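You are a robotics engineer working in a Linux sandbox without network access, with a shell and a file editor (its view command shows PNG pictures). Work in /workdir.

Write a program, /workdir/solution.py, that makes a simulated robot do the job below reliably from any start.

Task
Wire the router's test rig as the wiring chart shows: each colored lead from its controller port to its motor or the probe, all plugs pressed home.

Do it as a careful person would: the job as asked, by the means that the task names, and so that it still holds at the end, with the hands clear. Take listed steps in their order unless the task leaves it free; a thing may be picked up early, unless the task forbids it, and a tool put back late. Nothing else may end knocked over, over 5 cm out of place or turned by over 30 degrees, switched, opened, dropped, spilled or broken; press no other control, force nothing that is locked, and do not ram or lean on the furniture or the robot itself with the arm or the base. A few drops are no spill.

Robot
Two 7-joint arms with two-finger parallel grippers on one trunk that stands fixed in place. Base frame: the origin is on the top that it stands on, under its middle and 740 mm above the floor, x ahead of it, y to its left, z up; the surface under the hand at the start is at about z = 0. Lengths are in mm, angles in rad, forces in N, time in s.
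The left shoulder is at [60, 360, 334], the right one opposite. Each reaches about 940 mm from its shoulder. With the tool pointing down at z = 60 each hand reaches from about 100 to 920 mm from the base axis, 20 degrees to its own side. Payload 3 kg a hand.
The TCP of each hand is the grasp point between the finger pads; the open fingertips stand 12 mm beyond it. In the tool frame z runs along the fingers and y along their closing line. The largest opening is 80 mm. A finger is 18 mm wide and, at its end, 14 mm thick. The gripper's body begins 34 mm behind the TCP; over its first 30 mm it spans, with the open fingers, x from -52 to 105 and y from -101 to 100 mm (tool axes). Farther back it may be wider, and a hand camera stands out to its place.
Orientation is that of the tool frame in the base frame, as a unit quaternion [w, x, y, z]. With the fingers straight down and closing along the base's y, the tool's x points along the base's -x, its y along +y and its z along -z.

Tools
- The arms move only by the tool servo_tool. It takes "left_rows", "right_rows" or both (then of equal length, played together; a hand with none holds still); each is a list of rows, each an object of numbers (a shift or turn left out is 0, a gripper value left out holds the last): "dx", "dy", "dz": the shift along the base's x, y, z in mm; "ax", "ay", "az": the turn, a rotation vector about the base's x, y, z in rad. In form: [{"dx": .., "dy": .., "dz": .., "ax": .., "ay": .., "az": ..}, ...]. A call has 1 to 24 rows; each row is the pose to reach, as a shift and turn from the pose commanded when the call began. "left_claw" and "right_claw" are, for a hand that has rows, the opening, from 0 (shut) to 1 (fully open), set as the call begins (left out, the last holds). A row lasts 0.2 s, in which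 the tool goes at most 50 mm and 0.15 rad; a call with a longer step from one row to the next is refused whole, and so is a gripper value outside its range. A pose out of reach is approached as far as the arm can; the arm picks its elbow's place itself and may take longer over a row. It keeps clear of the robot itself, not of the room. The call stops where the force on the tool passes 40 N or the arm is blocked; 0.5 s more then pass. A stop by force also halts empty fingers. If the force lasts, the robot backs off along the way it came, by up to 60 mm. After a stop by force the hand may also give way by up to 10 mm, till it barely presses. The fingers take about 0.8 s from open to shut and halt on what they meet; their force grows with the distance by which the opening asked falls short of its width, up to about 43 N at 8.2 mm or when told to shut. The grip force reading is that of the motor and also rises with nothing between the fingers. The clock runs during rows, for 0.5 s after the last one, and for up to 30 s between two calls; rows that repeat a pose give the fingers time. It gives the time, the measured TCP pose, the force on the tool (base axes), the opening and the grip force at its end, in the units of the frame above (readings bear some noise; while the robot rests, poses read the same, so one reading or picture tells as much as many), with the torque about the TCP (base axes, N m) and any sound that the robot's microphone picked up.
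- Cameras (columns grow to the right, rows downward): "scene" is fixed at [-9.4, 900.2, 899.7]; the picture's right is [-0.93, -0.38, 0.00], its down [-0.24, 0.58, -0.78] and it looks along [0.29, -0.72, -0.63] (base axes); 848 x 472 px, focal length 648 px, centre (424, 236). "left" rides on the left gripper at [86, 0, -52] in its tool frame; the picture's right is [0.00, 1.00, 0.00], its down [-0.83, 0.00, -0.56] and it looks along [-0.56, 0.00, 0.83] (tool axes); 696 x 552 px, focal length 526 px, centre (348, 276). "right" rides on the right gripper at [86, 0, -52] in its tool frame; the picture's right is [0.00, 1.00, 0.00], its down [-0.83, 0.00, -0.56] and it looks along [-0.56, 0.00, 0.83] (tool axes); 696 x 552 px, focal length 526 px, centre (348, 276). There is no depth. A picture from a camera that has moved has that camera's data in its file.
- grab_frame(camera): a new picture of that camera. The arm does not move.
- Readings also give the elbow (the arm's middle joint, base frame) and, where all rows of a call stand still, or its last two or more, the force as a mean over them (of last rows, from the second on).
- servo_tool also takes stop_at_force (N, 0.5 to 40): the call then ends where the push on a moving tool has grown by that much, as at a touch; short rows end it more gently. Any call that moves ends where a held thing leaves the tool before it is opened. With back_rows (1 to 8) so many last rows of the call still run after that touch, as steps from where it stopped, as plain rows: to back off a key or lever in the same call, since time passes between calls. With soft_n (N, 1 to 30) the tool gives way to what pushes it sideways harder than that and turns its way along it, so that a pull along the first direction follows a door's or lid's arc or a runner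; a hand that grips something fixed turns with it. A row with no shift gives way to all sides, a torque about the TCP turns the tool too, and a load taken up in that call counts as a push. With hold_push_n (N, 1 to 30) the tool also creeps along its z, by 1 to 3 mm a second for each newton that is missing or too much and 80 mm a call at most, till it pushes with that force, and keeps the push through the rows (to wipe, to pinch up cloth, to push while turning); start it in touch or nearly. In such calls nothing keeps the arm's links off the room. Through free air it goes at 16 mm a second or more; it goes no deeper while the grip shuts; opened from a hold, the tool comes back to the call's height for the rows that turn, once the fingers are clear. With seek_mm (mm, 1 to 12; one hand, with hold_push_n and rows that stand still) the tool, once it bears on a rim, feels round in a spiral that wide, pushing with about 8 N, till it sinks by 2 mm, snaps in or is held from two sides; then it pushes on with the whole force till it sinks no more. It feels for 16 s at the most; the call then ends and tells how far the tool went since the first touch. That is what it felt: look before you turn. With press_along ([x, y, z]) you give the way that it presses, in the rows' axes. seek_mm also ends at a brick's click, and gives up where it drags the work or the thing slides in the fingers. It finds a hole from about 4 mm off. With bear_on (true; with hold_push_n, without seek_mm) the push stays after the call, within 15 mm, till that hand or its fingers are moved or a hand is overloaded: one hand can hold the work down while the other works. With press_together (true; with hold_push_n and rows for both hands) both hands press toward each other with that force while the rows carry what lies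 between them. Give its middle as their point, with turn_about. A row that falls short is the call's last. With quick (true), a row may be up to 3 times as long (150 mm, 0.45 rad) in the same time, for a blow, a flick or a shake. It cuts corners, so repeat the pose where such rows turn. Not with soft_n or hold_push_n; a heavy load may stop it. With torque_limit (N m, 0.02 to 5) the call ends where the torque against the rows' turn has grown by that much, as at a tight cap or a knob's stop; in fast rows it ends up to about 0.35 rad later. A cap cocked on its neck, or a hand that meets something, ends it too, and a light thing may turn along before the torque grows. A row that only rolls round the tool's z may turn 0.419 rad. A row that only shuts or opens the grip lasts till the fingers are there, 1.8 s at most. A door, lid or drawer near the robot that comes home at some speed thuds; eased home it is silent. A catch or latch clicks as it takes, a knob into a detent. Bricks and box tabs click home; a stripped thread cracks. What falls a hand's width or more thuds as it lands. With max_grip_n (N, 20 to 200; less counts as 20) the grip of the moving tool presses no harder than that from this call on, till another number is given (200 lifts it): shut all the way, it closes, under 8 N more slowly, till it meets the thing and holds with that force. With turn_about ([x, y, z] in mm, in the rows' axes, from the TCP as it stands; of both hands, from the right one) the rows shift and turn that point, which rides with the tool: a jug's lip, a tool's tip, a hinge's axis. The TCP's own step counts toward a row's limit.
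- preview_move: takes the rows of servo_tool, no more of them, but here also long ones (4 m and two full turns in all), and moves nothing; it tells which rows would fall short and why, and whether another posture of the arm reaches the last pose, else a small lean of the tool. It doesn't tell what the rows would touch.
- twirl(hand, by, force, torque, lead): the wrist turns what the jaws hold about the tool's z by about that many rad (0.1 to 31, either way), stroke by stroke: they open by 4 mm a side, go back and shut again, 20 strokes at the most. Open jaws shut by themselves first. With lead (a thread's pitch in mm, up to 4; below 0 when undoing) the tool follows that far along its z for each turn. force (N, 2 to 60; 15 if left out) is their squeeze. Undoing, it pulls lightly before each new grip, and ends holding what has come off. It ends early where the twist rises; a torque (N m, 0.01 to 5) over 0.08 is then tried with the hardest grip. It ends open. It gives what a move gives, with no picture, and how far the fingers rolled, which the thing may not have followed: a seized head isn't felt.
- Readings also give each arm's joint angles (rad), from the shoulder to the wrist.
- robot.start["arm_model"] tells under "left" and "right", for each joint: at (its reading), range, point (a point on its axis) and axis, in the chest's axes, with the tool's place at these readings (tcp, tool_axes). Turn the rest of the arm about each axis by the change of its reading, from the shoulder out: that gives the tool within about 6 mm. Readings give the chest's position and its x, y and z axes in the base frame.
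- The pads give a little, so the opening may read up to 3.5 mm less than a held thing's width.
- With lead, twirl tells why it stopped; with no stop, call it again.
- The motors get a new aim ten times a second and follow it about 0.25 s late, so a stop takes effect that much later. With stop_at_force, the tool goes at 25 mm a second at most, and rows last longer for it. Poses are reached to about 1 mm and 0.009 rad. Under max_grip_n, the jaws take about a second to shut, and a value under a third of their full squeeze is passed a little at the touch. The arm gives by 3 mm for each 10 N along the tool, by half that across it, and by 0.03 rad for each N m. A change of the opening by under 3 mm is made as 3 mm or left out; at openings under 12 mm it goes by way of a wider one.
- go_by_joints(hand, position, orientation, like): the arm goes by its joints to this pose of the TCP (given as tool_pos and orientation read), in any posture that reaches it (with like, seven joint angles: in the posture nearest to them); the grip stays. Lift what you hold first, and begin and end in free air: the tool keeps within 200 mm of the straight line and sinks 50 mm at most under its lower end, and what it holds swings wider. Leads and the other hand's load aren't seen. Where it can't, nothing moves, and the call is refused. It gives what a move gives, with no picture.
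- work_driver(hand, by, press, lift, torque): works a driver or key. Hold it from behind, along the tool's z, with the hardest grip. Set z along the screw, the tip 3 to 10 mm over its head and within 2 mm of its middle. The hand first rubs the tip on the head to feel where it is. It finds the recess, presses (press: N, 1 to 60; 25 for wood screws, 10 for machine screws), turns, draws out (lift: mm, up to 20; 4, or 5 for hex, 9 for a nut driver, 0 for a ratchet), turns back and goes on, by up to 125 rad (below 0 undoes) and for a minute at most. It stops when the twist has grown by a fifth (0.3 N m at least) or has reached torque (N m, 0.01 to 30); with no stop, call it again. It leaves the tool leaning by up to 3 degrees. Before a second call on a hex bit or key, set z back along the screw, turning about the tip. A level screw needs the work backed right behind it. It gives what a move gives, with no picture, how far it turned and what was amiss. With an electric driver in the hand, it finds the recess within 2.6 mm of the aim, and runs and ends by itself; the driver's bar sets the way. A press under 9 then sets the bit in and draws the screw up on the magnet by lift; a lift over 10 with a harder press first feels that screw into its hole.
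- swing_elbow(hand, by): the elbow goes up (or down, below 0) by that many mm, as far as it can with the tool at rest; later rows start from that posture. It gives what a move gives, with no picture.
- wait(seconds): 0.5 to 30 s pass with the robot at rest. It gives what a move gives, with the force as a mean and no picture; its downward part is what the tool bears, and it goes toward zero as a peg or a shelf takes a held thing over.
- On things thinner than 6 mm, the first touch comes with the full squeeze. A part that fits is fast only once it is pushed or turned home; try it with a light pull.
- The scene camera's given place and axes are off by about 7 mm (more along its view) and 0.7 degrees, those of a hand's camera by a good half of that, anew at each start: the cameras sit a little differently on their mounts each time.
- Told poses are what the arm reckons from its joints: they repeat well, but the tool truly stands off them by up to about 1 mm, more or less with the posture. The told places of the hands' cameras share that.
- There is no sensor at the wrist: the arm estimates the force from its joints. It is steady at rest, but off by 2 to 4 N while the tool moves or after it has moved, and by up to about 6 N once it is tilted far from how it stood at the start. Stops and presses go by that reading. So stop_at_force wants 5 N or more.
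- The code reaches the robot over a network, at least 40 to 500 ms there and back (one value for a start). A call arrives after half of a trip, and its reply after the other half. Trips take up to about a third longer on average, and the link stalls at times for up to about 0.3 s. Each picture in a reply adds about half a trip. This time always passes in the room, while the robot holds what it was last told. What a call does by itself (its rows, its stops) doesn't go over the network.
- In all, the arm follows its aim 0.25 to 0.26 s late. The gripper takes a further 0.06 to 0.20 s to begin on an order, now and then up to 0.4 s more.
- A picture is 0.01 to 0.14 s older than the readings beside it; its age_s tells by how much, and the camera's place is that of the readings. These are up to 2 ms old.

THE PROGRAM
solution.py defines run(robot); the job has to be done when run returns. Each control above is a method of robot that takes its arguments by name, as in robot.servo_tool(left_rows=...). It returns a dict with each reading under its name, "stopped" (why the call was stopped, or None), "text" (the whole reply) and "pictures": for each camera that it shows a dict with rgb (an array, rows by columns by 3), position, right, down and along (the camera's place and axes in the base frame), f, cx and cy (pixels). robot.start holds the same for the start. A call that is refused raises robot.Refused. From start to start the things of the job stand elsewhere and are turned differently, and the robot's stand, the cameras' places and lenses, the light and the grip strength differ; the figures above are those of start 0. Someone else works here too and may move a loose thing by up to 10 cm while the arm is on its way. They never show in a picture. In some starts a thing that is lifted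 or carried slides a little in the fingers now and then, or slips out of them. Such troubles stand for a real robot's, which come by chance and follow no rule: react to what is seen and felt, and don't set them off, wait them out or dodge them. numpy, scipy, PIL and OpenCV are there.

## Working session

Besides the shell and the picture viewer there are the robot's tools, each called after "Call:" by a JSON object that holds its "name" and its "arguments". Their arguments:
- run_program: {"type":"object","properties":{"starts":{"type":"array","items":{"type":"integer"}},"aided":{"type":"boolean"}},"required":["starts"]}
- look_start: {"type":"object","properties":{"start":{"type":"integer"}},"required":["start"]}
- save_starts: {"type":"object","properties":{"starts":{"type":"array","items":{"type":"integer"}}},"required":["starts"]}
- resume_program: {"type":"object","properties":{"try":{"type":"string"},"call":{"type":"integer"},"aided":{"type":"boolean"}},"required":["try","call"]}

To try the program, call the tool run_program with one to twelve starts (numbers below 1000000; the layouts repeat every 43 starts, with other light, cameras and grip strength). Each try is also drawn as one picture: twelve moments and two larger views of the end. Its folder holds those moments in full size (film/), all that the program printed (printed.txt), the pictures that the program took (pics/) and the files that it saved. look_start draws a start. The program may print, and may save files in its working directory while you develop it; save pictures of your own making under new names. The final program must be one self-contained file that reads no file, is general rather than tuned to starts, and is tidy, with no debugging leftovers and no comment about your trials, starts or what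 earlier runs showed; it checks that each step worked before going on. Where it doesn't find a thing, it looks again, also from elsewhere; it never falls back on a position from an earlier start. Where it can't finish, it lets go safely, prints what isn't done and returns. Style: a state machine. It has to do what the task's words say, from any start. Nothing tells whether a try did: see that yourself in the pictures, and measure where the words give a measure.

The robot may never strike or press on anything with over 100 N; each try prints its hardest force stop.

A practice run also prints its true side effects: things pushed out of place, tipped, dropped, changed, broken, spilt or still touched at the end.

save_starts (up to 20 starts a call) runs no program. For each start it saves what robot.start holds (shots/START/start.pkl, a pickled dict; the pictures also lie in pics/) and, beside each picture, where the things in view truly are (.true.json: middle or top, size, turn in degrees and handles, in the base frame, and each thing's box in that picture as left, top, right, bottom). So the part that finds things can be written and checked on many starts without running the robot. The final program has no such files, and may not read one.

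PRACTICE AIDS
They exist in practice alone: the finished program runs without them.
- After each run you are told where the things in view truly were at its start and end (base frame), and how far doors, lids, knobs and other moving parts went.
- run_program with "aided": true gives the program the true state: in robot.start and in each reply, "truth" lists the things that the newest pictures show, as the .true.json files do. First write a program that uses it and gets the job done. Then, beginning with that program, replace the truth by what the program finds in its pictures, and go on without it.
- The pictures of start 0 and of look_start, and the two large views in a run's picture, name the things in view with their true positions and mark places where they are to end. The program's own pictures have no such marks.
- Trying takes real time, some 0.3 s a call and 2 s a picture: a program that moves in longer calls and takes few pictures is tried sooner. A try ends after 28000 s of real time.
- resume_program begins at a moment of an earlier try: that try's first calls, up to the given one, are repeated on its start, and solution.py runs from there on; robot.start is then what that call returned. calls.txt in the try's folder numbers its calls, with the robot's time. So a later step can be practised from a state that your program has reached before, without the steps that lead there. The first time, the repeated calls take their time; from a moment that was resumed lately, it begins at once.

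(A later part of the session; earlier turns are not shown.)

```bash
cd /workdir && sed -n 1330,1866p solution.py
```

```text
        else:
            grasps = [g for plug in scene.of(grasp.plug.color) if np.linalg.norm(plug.centre - grasp.plug.centre) < 30
                      for g in self.plug_grasps(plug, socket, scene.obstacles(plug))]
        return [g for g in grasps if g.is_like(grasp) and g.cost < grasp.cost + 28]

    def lookout(self, grasp):
        """The pose over a grasp from which the camera sees what is to be gripped, past the rig's edge."""
        axes = leant(grasp.pose[1], np.clip(grasp.lean, 0, 0.28) - grasp.lean)
        position = np.array([*grasp.pose[0][:2], CARRY_HEIGHT + 5])
        wanted = grasp.pose[0][None] if grasp.hold is Hold.CABLE else grasp.plug.body
        for _ in range(8):
            if not self.rig.hides(position + axes @ CAMERA + 20 * self.rig.axes[:, 0], wanted).any():
                break
            position = position - 12 * self.rig.axes[:, 0]
        return position, axes

    def place_cost(self, plug, socket, obstacles):
        """How hard the next step would be if a plug lay like this: to insert it, or to roll it flat."""
        grasps = (self.rolling_grasps(plug, obstacles) if plug.on_edge
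                  else self.inserting_grasps(plug, socket, obstacles)[0])
        offsets = np.abs((obstacles - plug.centre)[:, :2] @ plug.axes[:2, :2])
        crowd = np.exp(-np.maximum(offsets - [30, 14], 0).max(1) / 8) * obstacles[:, 2] / CABLE
        return min((grasp.cost for grasp in grasps), default=200) + 4 * np.sqrt(crowd.sum())

    def towing(self, scene, plug, point, length):
        """What it costs to take the lead to `point`, holding it `length` from its other end.

        If that end is plugged in, the cable must stay slack. If it is loose, it should not be drawn to the middle.
        """
        cost = sum(2 * max(0, np.linalg.norm(point - end) + 110 - length) for end in self.rig.tethers(plug.color))
        for other in scene.of(plug.color):
            if np.linalg.norm(other.centre - plug.centre) > 30 and np.linalg.norm(other.centre - point) > length:
                towed = point + length * unit(other.centre - point)
                cost += 130 * max(0, self.exposure(towed) - self.exposure(other.centre))
        return cost

    def laying_pose(self, grasp, held, target):
        """The tool's pose that lays the held plug on the table where `target` is, and what that costs."""
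        if grasp.roll:
            changes = [(-np.sign(grasp.lean) * (1.4 - less), 100 * less) for less in (0, 0.13, 0.26)]
        else:
            changes = [(-less, 15 * less) for less in ((0, 0.17, 0.32) if grasp.hold is Hold.ENDS else (0,))]
        for change, cost in changes:
            axes = leant(tool_pose(held, target)[1], change)
            plug = held.carried_to(np.zeros(3), axes)
            pose = np.array([*(target.centre - plug.centre)[:2], -plug.body[:, 2].min()]), axes
            if (min(grasp.arm.ease(pose), grasp.arm.ease(raised(pose, 70))) > 3
                    and abs(grasp.arm.swing(grasp.pose, pose)) < np.pi
                    and self.rig.clearance(hand_points(pose, grasp.opening)) > 5):
                return pose, cost + grasp.arm.strain(raised(pose, 70))
        return None, 0

    def resting_poses(self, scene, grasp, held, socket):
        """Poses that lay the held plug down in a free place and in line with its springy cable, with their costs."""
        def weigh(point):
            heading = np.arctan2(*(point - anchor)[1::-1])
            pose, cost = self.laying_pose(grasp, held, lying(plug.color, point, heading))
            back = point + 8 * unit(plug.centre - point + 1e-6)
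            on_edge = plug.on_edge and not grasp.roll
            sprung = (lying(plug.color, back, heading + swing, on_edge) for swing in (-0.25, 0.25))
            return pose and (cost + np.mean([self.place_cost(lain, socket, obstacles) for lain in sprung]), pose)

        plug = grasp.plug
        obstacles = scene.obstacles(plug, but_cable=True)
        points, lengths = scene.along_cable(plug.color, plug.place([-30, 0, 0]))
        anchor = points[np.argmin(np.abs(lengths - 170))] if lengths.max(initial=0) > 100 else plug.place([-200, 0, 0])
        options = []
        for x, dy in itertools.product(np.arange(-232, -99, 12), np.arange(-200, 201, 25)):
            point = np.array([self.rig.origin[0] + x, plug.centre[1] + dy, BODY[2] / 2])
            pushed = np.linalg.norm(plug.centre - anchor) - np.linalg.norm(point - anchor)
            options.append((np.linalg.norm(point - plug.centre) / 20 + abs(x + 150) / 10 + max(0, pushed) / 3
                            + self.towing(scene, plug, point, LEAD_SPAN), point))
        return best_first(options, weigh)

    def drag_goals(self, scene, grasp, socket):
        """Poses to take the held cable to, so that the plug that trails behind is easy to grip, with their costs."""
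        def weigh(goal):
            way = np.linspace(start + 10 * UP, goal, 16)
            if any(min(grasp.arm.ease((point + rise * UP, axes)) for rise in (25, 60)) < 0
                   or self.rig.clearance(hand_points((point, axes), grasp.opening)) < 2 for point in way[::-3]):
                return None
            end = plug.centre[:2]
            for point in way[:, :2]:
                end = point + min(trail, np.linalg.norm(end - point)) * unit(end - point)
            target = lying(plug.color, end, np.arctan2(*(end - goal[:2])[::-1]), plug.on_edge)
            cost = (np.mean([self.place_cost(target.moved([lag, 0, 0, 0, 0, 0]), socket, obstacles) for lag in (0, 30)])
                    + 100 * (np.linalg.norm(target.centre - plug.centre) < 40)
                    + 2 * max(0, self.rig.local(target.centre)[0] + 30)
                    + 200 * self.rig.under_cables(way[2:]).any())
            return cost, (goal, axes)

        plug, (start, axes) = grasp.plug, grasp.pose
        obstacles = scene.obstacles(plug, but_cable=True)
        trail = np.linalg.norm((plug.centre - start)[:2])
        leash = LEAD_SPAN - trail
        for tether in self.rig.tethers(plug.color):
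            points, lengths = scene.along_cable(plug.color, tether)
            offsets = np.linalg.norm((points - start)[:, :2], axis=1)
            leash = min(leash, 90 + lengths[offsets < 20].max(initial=np.linalg.norm(start - tether) + 30))
        goals = [np.array([self.rig.origin[0] + x, start[1] + dy, 20.0])
                 for x, dy in itertools.product(np.arange(-255, -94, 32), np.arange(-360, 361, 30))]
        return best_first([(np.linalg.norm(goal - start) / 15 + self.towing(scene, plug, goal, leash), goal)
                           for goal in goals], weigh)

    def hauling_goals(self, grasp):
        """Poses from which the held lead hangs free, over the place where its far end is to lie, with their costs."""
        (_, y, _), axes = grasp.pose
        way = np.sign(self.rig.controller[1] - y)
        for span in range(480, 200, -20):
            pose = np.array([self.rig.origin[0] - 140, y + way * span, LEAD_SPAN + 20]), axes
            if grasp.arm.ease(pose) > 20:
                yield (480 - span) / 5, pose

    def goals(self, scene, grasp, socket):
        """Where the tool may go with what it grips, and what that costs, the best first."""
        if self.needs_hauling(grasp.plug):
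            return self.hauling_goals(grasp)
        if grasp.hold is Hold.CABLE:
            return self.drag_goals(scene, grasp, socket)
        pose = self.insertion(grasp, socket)
        return iter([(0, pose)]) if pose else self.resting_poses(scene, grasp, grasp.held, socket)


# ---------------------------------------------------------------- the job

# Poses from which the rig is looked at: x, y, z, turn and lean, mirrored for the right hand.
RIG_VIEWS = [[(385, 180, 220, 0.0, 0.1), (430, 270, 135, 0.0, 0.1), (420, 230, 135, 0.7, 0.0),
              (420, 200, 135, -0.7, 0.0), (490, 230, 170, 0.0, -0.25), (430, 170, 200, -0.5, 0.0)],
             [(420, 400, 180, 0.0, 0.1), (430, 380, 135, 0.5, 0.0), (430, 340, 135, -0.5, 0.0)],
             [(400, 490, 220, 0.0, 0.1), (370, 300, 230, 0.0, 0.2), (370, 150, 260, 0.0, 0.2),
              (440, 150, 150, 0.5, 0.0)]]
# Poses from which the chart is read and from which the table is searched, in the same form.
CHART_VIEWS = [(420, 160, 280, -0.3, 0.45), (420, 230, 330, 0.0, 0.35), (430, 300, 250, -0.5, 0.5),
               (450, 150, 250, -0.2, 0.55), (420, 330, 300, 0.0, 0.45)]
SEARCH_VIEWS = [(400, 170, 260, 0.0, 0.25), (410, 500, 300, 0.0, 0.25), (400, 300, 280, 0.0, 0.6)]
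MOST_ROUNDS, MOST_VAIN_ROUNDS = 60, 8


class State(Enum):
    LOCATE_RIG = auto()
    READ_CHART = auto()
    SURVEY = auto()
    SEARCH = auto()
    RESEAT = auto()
    PLAN = auto()
    CLEAR_WAY = auto()
    INSPECT = auto()
    WITHDRAW = auto()
    GRASP = auto()
    CARRY = auto()
    MEASURE = auto()
    INSERT = auto()
    PRESS = auto()
    PULL_OUT = auto()
    SET_DOWN = auto()
    DRAG = auto()
    HAUL = auto()
    RELEASE = auto()
    GIVE_UP = auto()
    DONE = auto()


AFTER_REFUSAL = {State.CARRY: State.SET_DOWN, State.MEASURE: State.SET_DOWN, State.INSERT: State.SET_DOWN,
                 State.INSPECT: State.RELEASE, State.GRASP: State.RELEASE, State.PRESS: State.RELEASE,
                 State.PULL_OUT: State.RELEASE, State.SET_DOWN: State.RELEASE, State.DRAG: State.RELEASE,
                 State.HAUL: State.RELEASE, State.GIVE_UP: State.DONE}


class Job:
    """The state machine. Each state is a method that returns the next state."""

    def __init__(self, robot):
        self.robot = robot
        self.arms = [Arm(robot, hand) for hand in HANDS]
        self.rig = self.planner = self.views = self.scene = None
        self.chosen = self.socket = self.held = self.goal = self.after_grasp = None
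        self.rounds = self.vain_rounds = self.pushes = 0

    def step(self, state):
        try:
            return getattr(self, state.name.lower())()
        except self.robot.Refused as refusal:
            print(f"A call was refused in the state {state.name}: {refusal}")
            return AFTER_REFUSAL.get(state, State.GIVE_UP)

    @property
    def arm(self):
        return self.chosen.arm

    def failure(self, then=State.RELEASE):
        self.planner.tried.append(self.chosen)
        return then

    def move_both(self, x, y, z, heading, lean):
        return move_together(self.robot, [(arm, (np.array([x, y * arm.side, z], float),
                                                 tool_axes(heading * arm.side, lean))) for arm in self.arms])

    def go_home(self):
        """Bring both arms home, first the one that has worked."""
        return all([arm.go_home() for arm in sorted(self.arms, key=lambda arm: arm.is_at(arm.aside, 10, 0.1))])

    def make_room(self):
        """Take both arms aside, so that either can work on the other's half."""
        move_together(self.robot, [(arm, arm.aside) for arm in self.arms])

    def face_rig(self, x, y, z, swing, lean):
        """Bring both cameras to face the rig, and take their pictures."""
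        self.move_both(x, y, z, np.pi + swing, -lean)
        return [arm.look() for arm in self.arms]

    def turn_from_rig(self):
        self.move_both(430, 300, 330, np.pi / 2, 0)
        move_together(self.robot, [(arm, arm.home) for arm in self.arms])

    def locate_rig(self):
        """Look at the sockets from more and more places, till all of them are found and their labels read."""
        self.move_both(420, 230, max(340, *(arm.position[2] for arm in self.arms)), np.pi, 0)
        rims = []
        for poses in RIG_VIEWS:
            for pose in poses:
                rims += [rim for hand, view in zip(HANDS, self.face_rig(*pose)) for rim in find_rims(hand, view)]
            if len(rims) > 12 and (rig := Rig(rims)).complete:
                self.rig, self.planner = rig, Planner(self.arms, rig)
                for arm in self.arms:
                    arm.rig = rig
                return State.READ_CHART
        self.turn_from_rig()
        return State.GIVE_UP

    def read_chart(self):
        """Find out which lead goes where."""
        readings = (chart_colors(view, self.rig) for pose in CHART_VIEWS for view in self.face_rig(*pose))
        colors = next(filter(None, readings), None)
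        self.turn_from_rig()
        if not colors:
            return State.GIVE_UP
        for socket in self.rig.sockets:
            socket.color = colors[LABELS.index(socket.label)]
        return State.SURVEY

    def survey(self):
        """See from above which plugs are home and where the others lie."""
        if not self.go_home():
            return State.GIVE_UP
        self.views = [arm.look() for arm in self.arms]
        self.rig.handled = None
        self.check_seats()
        self.scene = Scene(self.views, self.rig, FAR_SLACK)
        self.socket = next((s for s in self.rig.sockets if s.filled and s.loose and s.reseats < 3), None)
        if self.socket:
            return State.RESEAT
        if all(socket.filled for socket in self.rig.sockets):
            return State.GIVE_UP if any(socket.loose for socket in self.rig.sockets) else State.DONE
        return State.SEARCH if self.scene.missing else State.PLAN

    def check_seats(self):
        """See which plugs have come out, wholly or by a little. Once all are in, even a small gap counts."""
        rig, readings, doubted = self.rig, [], set()
        for view in self.views:
            shown = {s: aligned(view, rig.seated(s)) for s in rig.sockets
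                     if s.filled and view.shows(rig.seated(s).body, 4).all()}
            readings.append(seat_gaps(view, shown))
            doubted |= {socket for socket, plug in shown.items() if not is_plugged(view, plug)}
        for socket in doubted:
            socket.filled = False
        all_in = all(socket.filled for socket in rig.sockets)
        for socket in rig.sockets:
            socket.gap = min((gaps[socket] for gaps in readings if socket in gaps), default=0)
            most = 1.0 if all_in and not socket.reseats else 3.0
            socket.loose = socket.filled and (socket.loose or socket.gap > most)

    def search(self):
        """Look from other places, for plugs that were not seen or for a place to take hold of."""
        missing = self.scene.missing
        for pose in SEARCH_VIEWS:
            self.move_both(*pose)
            self.views += [arm.look() for arm in self.arms]
            self.scene = Scene(self.views, self.rig, FAR_SLACK)
            if missing and not self.scene.missing:
                break
        move_together(self.robot, [(arm, arm.home) for arm in self.arms])
        return State.PLAN if self.go_home() else State.GIVE_UP

    def reseat(self):
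        """Go to a plug that sticks loosely in its socket, to press it home."""
        self.socket.reseats += 1
        return self.approach(State.PRESS)

    def clear_way(self):
        """Go to a plug that is home but hinders the rest of the work, to take it out till that is done."""
        self.socket, self.vain_rounds = self.planner.in_the_way(self.scene), 0
        self.planner.tried.clear()
        if not self.socket:
            return State.SURVEY
        self.socket.unplugs += 1
        return self.approach(State.PULL_OUT)

    def approach(self, after_grasp):
        """Bring a hand over the plug that sticks in the socket."""
        seated, self.rig.handled = self.rig.seated(self.socket), self.socket
        grasps, _ = self.planner.inserting_grasps(seated.moved([-5, 0, 0, 0, 0, 0]), self.socket, np.zeros((0, 3)))
        if not grasps:
            return State.SURVEY
        self.make_room()
        self.after_grasp = after_grasp
        self.chosen = min(grasps, key=lambda grasp: grasp.cost)
        self.chosen.plug = seated.moved([-max(self.socket.gap, 0), 0, 0, 0, 0, 0])
        above = raised(self.chosen.pose, CARRY_HEIGHT + 15)
        arrived = self.arm.travel([self.arm.gate(above), above], opening=self.chosen.opening)
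        return State.GRASP if arrived else self.failure()

    def plan(self):
        """Choose the best grasp with which the arm can go all the way."""
        self.rounds += 1
        self.vain_rounds += 1
        if self.rounds > MOST_ROUNDS:
            return State.GIVE_UP
        if self.vain_rounds > MOST_VAIN_ROUNDS:
            return State.CLEAR_WAY
        self.make_room()
        for self.chosen, self.socket, goals in itertools.islice(self.planner.choices(self.scene), 40):
            if self.rehearse(goals):
                return State.INSPECT
        if len(self.views) == len(self.arms):
            return State.SEARCH
        return State.CLEAR_WAY if self.planner.in_the_way(self.scene) else State.GIVE_UP

    def rehearse(self, goals):
        """Find a goal for the chosen grasp such that the arm can get to the one, on to the other and up again."""
        grasp, arm, lookout = self.chosen, self.arm, self.planner.lookout(self.chosen)
        ways = ([*arm.route([arm.aim, arm.gate(lookout), lookout], least), grasp.lifted, grasp.pose] for least in SPANS)
        way = next(filter(arm.can_follow, ways), None)
        for _, self.goal in itertools.islice(goals, 0, 12, 4) if way else []:
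            onward = [[]] if grasp.hold is Hold.CABLE else [
                arm.route([grasp.lifted, raised(self.goal, CARRY_HEIGHT)], least) for least in SPANS]
            if any(arm.can_follow([*way, *route, self.goal, raised(self.goal, CARRY_HEIGHT)]) for route in onward):
                return True
        return False

    def inspect(self):
        """Look at the chosen place from close by, and settle the grasp on what lies there now."""
        grasp, arm, lookout = self.chosen, self.arm, self.planner.lookout(self.chosen)
        if not arm.travel([arm.gate(lookout), lookout], opening=grasp.opening):
            return self.failure()
        view, color = arm.look(), grasp.plug.color
        self.scene.refine(view, grasp.pose[0])
        grasps = self.planner.like(self.scene, grasp, self.socket)
        if not grasps:
            is_there = any(np.linalg.norm(plug.centre - grasp.plug.centre) < 30 for plug in self.scene.of(color))
            return State.WITHDRAW if is_there else self.failure()
        self.chosen = grasp = min(grasps, key=lambda g: g.cost)
        if grasp.hold is Hold.CABLE:
            grasp.pose = raised((on_cable(view, color, grasp.pose[0]) - 2 * UP, grasp.pose[1]), PINCH_HEIGHT)
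        return State.GRASP

    def withdraw(self):
        """The closer look speaks against the grasp: plan anew with what it showed."""
        return self.failure(State.PLAN) if self.arm.go_home() else State.GIVE_UP

    def grasp(self):
        grasp, arm = self.chosen, self.arm
        position, axes = grasp.pose
        if not (arm.move([raised(grasp.pose, arm.position[2])], stride=25)
                and arm.move([(position + 16 * UP, axes)], stride=5, stop_at_force=12)):
            return self.failure()
        arm.touch_down(grasp.pose)
        if arm.position[2] > position[2] + 4.5:
            return self.failure()
        grasp.pose = arm.aim = arm.position, arm.axes
        arm.grip(0)
        self.socket.filled &= arm.width > 2 * CABLE
        if not self.holding():
            arm.shift(6 * UP, stride=3, stop_at_force=8)
            return self.failure()
        self.held, self.pushes = grasp.held, 0
        if self.socket.filled:
            return self.after_grasp
        if self.planner.insertion(grasp, self.socket):
            return State.CARRY
        self.planner.tried.append(grasp)
        if grasp.hold is not Hold.CABLE:
            return State.SET_DOWN
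        return State.HAUL if self.planner.needs_hauling(grasp.plug) else State.DRAG

    def holding(self):
        less, more = {Hold.SIDES: (2.2, 2.2), Hold.ENDS: (2.2, 5.5), Hold.CABLE: (3.0, 2.0)}[self.chosen.hold]
        return -less < self.arm.width - self.chosen.width < more

    def before_socket(self, gap):
        """The tool's pose with the held plug's nose this far in front of its socket."""
        position, axes = tool_pose(self.held, self.rig.seated(self.socket))
        return position - (gap + NOSE_TIP - SEATED_DEPTH) * self.rig.axes[:, 0], axes

    def lift(self, height):
        """Lift the held plug, and bring it in front of the rig if it lay beside it."""
        position, axes = raised(self.arm.aim, height)
        back = max(0, self.rig.local(position)[0] + 55) * self.rig.axes[:, 0]
        return self.arm.move([(position, axes), (position - back, axes)], stride=28)

    def carry(self):
        above = raised(self.before_socket(25), CARRY_HEIGHT)
        arrived = self.lift(CARRY_HEIGHT) and self.arm.travel([above], stride=30)
        if not self.holding():
            return self.failure()
        return State.MEASURE if arrived else self.failure(State.SET_DOWN)

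    def measure(self):
        """See whether the plug has slid in the fingers, and if so how it lies in them now."""
        arm = self.arm
        arm.move([self.before_socket(25)], stride=15)
        if not self.holding():
            return self.failure()
        view, expected = arm.look(), self.held.carried_to(arm.position, arm.axes)
        seen = fit_held(view, expected)
        near_end = [np.sign(self.held.axes[0, 0]) * BODY[0] / 2, 0, 0]
        shift = np.linalg.norm(seen.place(near_end) - expected.place(near_end))
        if seen.score < 0.5:
            if color_share(view, expected) < 0.7:
                return self.failure(State.SET_DOWN)
        elif self.pushes or shift > 3 or abs(seen.pitch - expected.pitch) > 0.09:
            self.held = seen.seen_from(arm.position, arm.axes)
        home = self.before_socket(SEATED_DEPTH - NOSE_TIP)
        has_room = self.rig.clearance(hand_points(home, arm.width)) > 0 and arm.ease(home) > -10
        return State.INSERT if has_room else State.SET_DOWN

    def nose_depth(self):
        return self.rig.local(self.arm.position + self.arm.axes @ self.held.place([NOSE_TIP, 0, 0]))[0]

    def clicked(self):
        return "snap" in self.arm.reply.get("heard", "")

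    def levelled(self):
        """The tool's pose turned about the socket so as to level a plug that has gone in at a slant."""
        drop = self.arm.position[2] - self.before_socket(0)[0][2]
        swing = turn(self.rig.axes[:, 1], np.clip(-drop / NOSE_TIP, -0.14, 0.14))
        return self.socket.point + swing @ (self.arm.aim[0] - self.socket.point), swing @ self.arm.aim[1]

    def insert(self):
        """Bring the nose up to the socket, feel it in and push."""
        arm = self.arm
        arm.move([self.before_socket(8)], stride=20)
        arm.aim = arm.position, arm.axes
        arm.move([self.before_socket(1)], stride=2.5, stop_at_force=9)
        if np.linalg.norm((arm.position - self.before_socket(1)[0]) @ self.rig.axes[:, 1:]) > 4:
            return self.failure(State.SET_DOWN)
        arm.servo([arm.aim] * 2, hold_push_n=24, seek_mm=5, press_along=self.rig.axes[:, 0].tolist())
        return State.PRESS

    def press(self):
        """Press the plug home. One that has gone deep in without a click is pressed again, with a fresh grip."""
        arm, socket, inward = self.arm, self.socket, self.rig.axes[:, 0].tolist()
        self.pushes += 1
        clicked = self.clicked()
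        if self.nose_depth() > 0.5 and self.holding():
            arm.servo([arm.aim] * 4 if clicked else [self.levelled()] * 6, hold_push_n=20, press_along=inward)
            clicked |= self.clicked()
        if not clicked and 0.5 < self.nose_depth() < HOME_DEPTH and self.holding():
            arm.servo([arm.aim] * 2, hold_push_n=30, seek_mm=3, press_along=inward)
            clicked = self.clicked()
        socket.loose = not (clicked or socket.filled)
        socket.filled = clicked or (self.nose_depth() > HOME_DEPTH and self.holding())
        if not socket.filled:
            return State.PULL_OUT
        self.vain_rounds = 0
        return State.RELEASE

    def pull_out(self):
        """Draw the plug straight back. After a first push that failed there is another try."""
        arm, socket = self.arm, self.socket
        arm.aim = arm.position, arm.axes
        is_out = arm.shift(-(self.nose_depth() + 20) * self.rig.axes[:, 0], stride=4, stop_at_force=30)
        socket.filled = socket.loose = not (is_out and self.holding())
        if socket.filled:
            return self.failure()
        return State.MEASURE if self.pushes == 1 else self.failure(State.SET_DOWN)

    def set_down(self):
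        arm = self.arm
        if self.rig.local(arm.position)[0] > -70 and arm.position[2] > 40:
            arm.shift(-35 * self.rig.axes[:, 0], stride=15)
        self.lift(CARRY_HEIGHT - 10)
        poses = itertools.islice(self.planner.resting_poses(self.scene, self.chosen, self.held, self.socket), 0, 24, 3)
        pose = next((p for _, p in poses if arm.can_follow([raised(p, CARRY_HEIGHT - 10), p])), self.chosen.pose)
        if self.holding() and arm.travel([raised(pose, CARRY_HEIGHT - 10)], stride=25):
            arm.move([(pose[0] + 10 * UP, pose[1])], stride=20)
        if self.holding():
            arm.touch_down((np.array([*arm.position[:2], pose[0][2]]), arm.axes))
        return State.RELEASE

    def drag(self):
        """Draw the cable along and slacken it. It is let go high up, as it could spring up and catch on a finger."""
        arm = self.arm
        lifted = raised(arm.aim, 40)
        arm.move([lifted, raised((self.goal[0], arm.axes), lifted[0][2])], stride=5, stop_at_force=8)
        arm.aim = arm.position, arm.axes
        slacken = 15 * unit((self.chosen.pose[0] - arm.position) * [1, 1, 0] + 1e-6)
        arm.move([raised((arm.position + slacken, arm.axes), 56)], stride=5, stop_at_force=8)
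        return State.RELEASE

    def haul(self):
        """Lift the lead till its far plug hangs free, and lay it out in front of the rig on the way back."""
        arm = self.arm
        start, axes = self.chosen.pose
        arm.move([raised(arm.aim, 150), (self.goal[0], axes)], stride=5, stop_at_force=12)
        arm.aim = arm.position, arm.axes
        arm.move([raised((start, axes), 70)], stride=15)
        arm.move([raised((start, axes), 20)], stride=5, stop_at_force=8)
        return State.RELEASE

    def release(self):
        arm = self.arm
        for _ in range(2):
            if arm.width < self.chosen.opening - 3:
                arm.aim = arm.position, arm.axes
                arm.grip(self.chosen.opening)
        if self.socket.filled:
            arm.shift(25 * UP - 20 * self.rig.axes[:, 0], stride=11)
        return State.SURVEY

    def give_up(self):
        if not self.rig or not self.rig.sockets[0].color:
            reason = "the wiring chart could not be read" if self.rig else "the rig's sockets were not all found"
            print(f"Not done: no lead is plugged in, as {reason}.")
            return State.DONE
        self.go_home()
        for socket in self.rig.sockets:
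            if not socket.filled:
                print(f"Not done: the {socket.color} lead is not plugged into {socket.name}.")
            elif socket.loose:
                print(f"Not done: the {socket.color} plug may not be home in {socket.name}.")
        return State.DONE


def run(robot):
    job, state = Job(robot), State.LOCATE_RIG
    while state is not State.DONE:
        state = job.step(state)
```

```bash
cd /workdir && ls runs | sed 's/_start.*//' | uniq -c | tr '\n' ';'; echo; ls runs/055_start166 runs/001* runs/002* 2>/dev/null | head -50; for d in $(ls -d runs/00[0-4]*); do echo "== $d"; head -c 300 $d/printed.txt; echo; head -3 $d/calls.txt; wc -l < $d/calls.txt; done; md5sum solution.py dev/pure_055.py
```

```text
      1 002;      1 005;      1 006;      1 007;      1 008;      1 009;      2 010;      1 011;      6 012;      4 013;      4 014;      1 015;      1 016;      1 017;      1 018;      1 019;      1 020;      1 021;      4 022;      8 023;     12 024;     12 025;     12 026;      1 027;     12 028;     12 029;      1 030;      1 031;     12 032;     12 033;      1 034;      1 035;      1 036;     12 037;     12 038;     12 039;     12 040;      1 041;      1 042;      1 043;      1 044;      1 045;      1 046;     12 047;     12 048;     12 049;      2 050;     12 051;     12 052;      1 053;      1 054;     12 055;
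runs/002_start1:
pics

runs/055_start166:
calls.txt
film
film.png
pics
printed.txt
solution.py
== runs/002_start1

d1af28235533e083f4ae1fbaa8e01987  solution.py
d1af28235533e083f4ae1fbaa8e01987  dev/pure_055.pyhead: cannot open 'runs/002_start1/printed.txt' for reading: No such file or directory
head: cannot open 'runs/002_start1/calls.txt' for reading: No such file or directory
bash: runs/002_start1/calls.txt: No such file or directory
```

```bash
cd /workdir && for d in runs/040_* runs/052_*; do s=$(grep -h "Not done" $d/printed.txt | head -3); [ -n "$s" ] && echo "$d: $s"; done; true
```

```text
runs/040_start73: Not done: the yellow plug may not be home in the probe.
Not done: the yellow lead is not plugged into the controller's PROBE port.
runs/052_start150: Not done: the yellow lead is not plugged into the probe.
Not done: the yellow lead is not plugged into the controller's PROBE port.
```

```bash
cd /workdir && for d in runs/005* runs/006* runs/007* runs/008* runs/009*; do echo "== $d calls: $(wc -l < $d/calls.txt) lines: $(wc -l < $d/solution.py) truth: $(grep -c truth $d/solution.py)"; head -c 200 $d/printed.txt; echo; done; ls runs | grep -E "^040"; sed -n 1,25p runs/005*/solution.py
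```

```text
== runs/005_start0 calls: 14 lines: 46 truth: 1
['Refused', 'start']
go 6 2.35 2.1 None [] [('left', [399.1, 220.4, 329.8], array([400, 220, 330])), ('right', [399.5, -259.9, 329.7], array([ 400, -260,  330]))]
t: 2.1
left_tool_pos: [399.1, 220.4, 
== runs/006_start0 calls: 47 lines: 64 truth: 0
go 6 3.35 2.7 None [] [('left', [399.7, 220.3, 329.6], array([400, 220, 330])), ('right', [400.0, -260.0, 330.2], array([ 400, -260,  330]))]
go 13 3.94 6.1 None [] [('left', [380.7, 149.8, 250.3], ar
== runs/007_start0 calls: 32 lines: 51 truth: 0
[-1.834, -0.328, 2.367, 3.028, -0.012, -0.459, 0.613]
go 6 1.49 40.9 None [] [('left', [385.9, 280.2, 96.1], array([400, 380, 150])), ('right', [389.6, -155.0, 110.0], array([400, -80, 150]))]
t: 40.9
== runs/008_start0 calls: 32 lines: 67 truth: 2
 r 2.9 [ 399.7 -399.7  329.9] e [-0.3  0.3 -0.1] r [0. 0. 0.] F [0.1, 1.1, 0.1] w 80.1 0.0  
 l 4.7 [399.5 220.1 330.1] e [-0.5  0.1  0.1] r [ 0. -6.  0.] F [-0.4, -1.1, 0.6] w 80.1 0.2  
 l 7.9 [331.
== runs/009_start0 calls: 60 lines: 59 truth: 2
(1, 0) l 26.5 [448.2  48.1  54. ] e [-2.8 -0.9  0. ] r [-2.  2. -7.] F [-6.5, -0.7, -2.3] w 19.2 42.7  
(2, 0) l 30.2 [444.7  49.9  54.1] e [-6.3 -0.1  0.1] r [5. 6. 0.] F [-18.0, 2.1, 1.4] w 19.2 43.
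040_start71
040_start73
040_start74
040_start75
040_start80
040_start81
040_start82
040_start83
040_start85
040_start86
040_start88
040_start90
import numpy as np, pickle, time, math
from scipy.spatial.transform import Rotation as Rot

def q2R(q): return Rot.from_quat([q[1],q[2],q[3],q[0]]).as_matrix()
def R2q(R):
    q=Rot.from_matrix(R).as_quat(); return [float(q[3]),float(q[0]),float(q[1]),float(q[2])]
DOWN=np.diag([-1.,1.,-1.])
def ori(yaw=0.,pitch=0.):
    # pitch>0: fingers lean toward heading
    return Rot.from_euler('z',yaw).as_matrix()@Rot.from_euler('y',-pitch).as_matrix()@DOWN
class Rb:
    def __init__(s,robot):
        s.r=robot; s.last=robot.start; s.log=[]
    def pose(s,h): return np.array(s.last[h+'_tool_pos']),q2R(s.last[h+'_orientation'])
    def rows(s,h,p,R,n=None,step=45,rstep=0.14):
        p0,R0=s.pose(h); d=np.array(p)-p0; rv=Rot.from_matrix(R@R0.T).as_rotvec()
        if n is None: n=max(1,int(np.ceil(max(np.linalg.norm(d)/step,np.linalg.norm(rv)/rstep))))
        return [dict(zip(['dx','dy','dz','ax','ay','az'],map(float,np.r_[d,rv]*(i+1)/n))) for i in range(n)]
    def go(s,tg,**kw):
        n=max(len(s.rows(h,*v)) for h,v in tg.items())
        a={h+'_rows':s.rows(h,*v,n=n) for h,v in tg.items()}
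        t=time.time()
        s.last=s.r.servo_tool(**a,**kw)
        print('go',n,round(time.time()-t,2),s.last['t'],s.last['stopped'],list(s.last['pictures']),[(h,s.last[h+'_tool_pos'],np.round(v[0])) for h,v in tg.items()])
        return s.last
```

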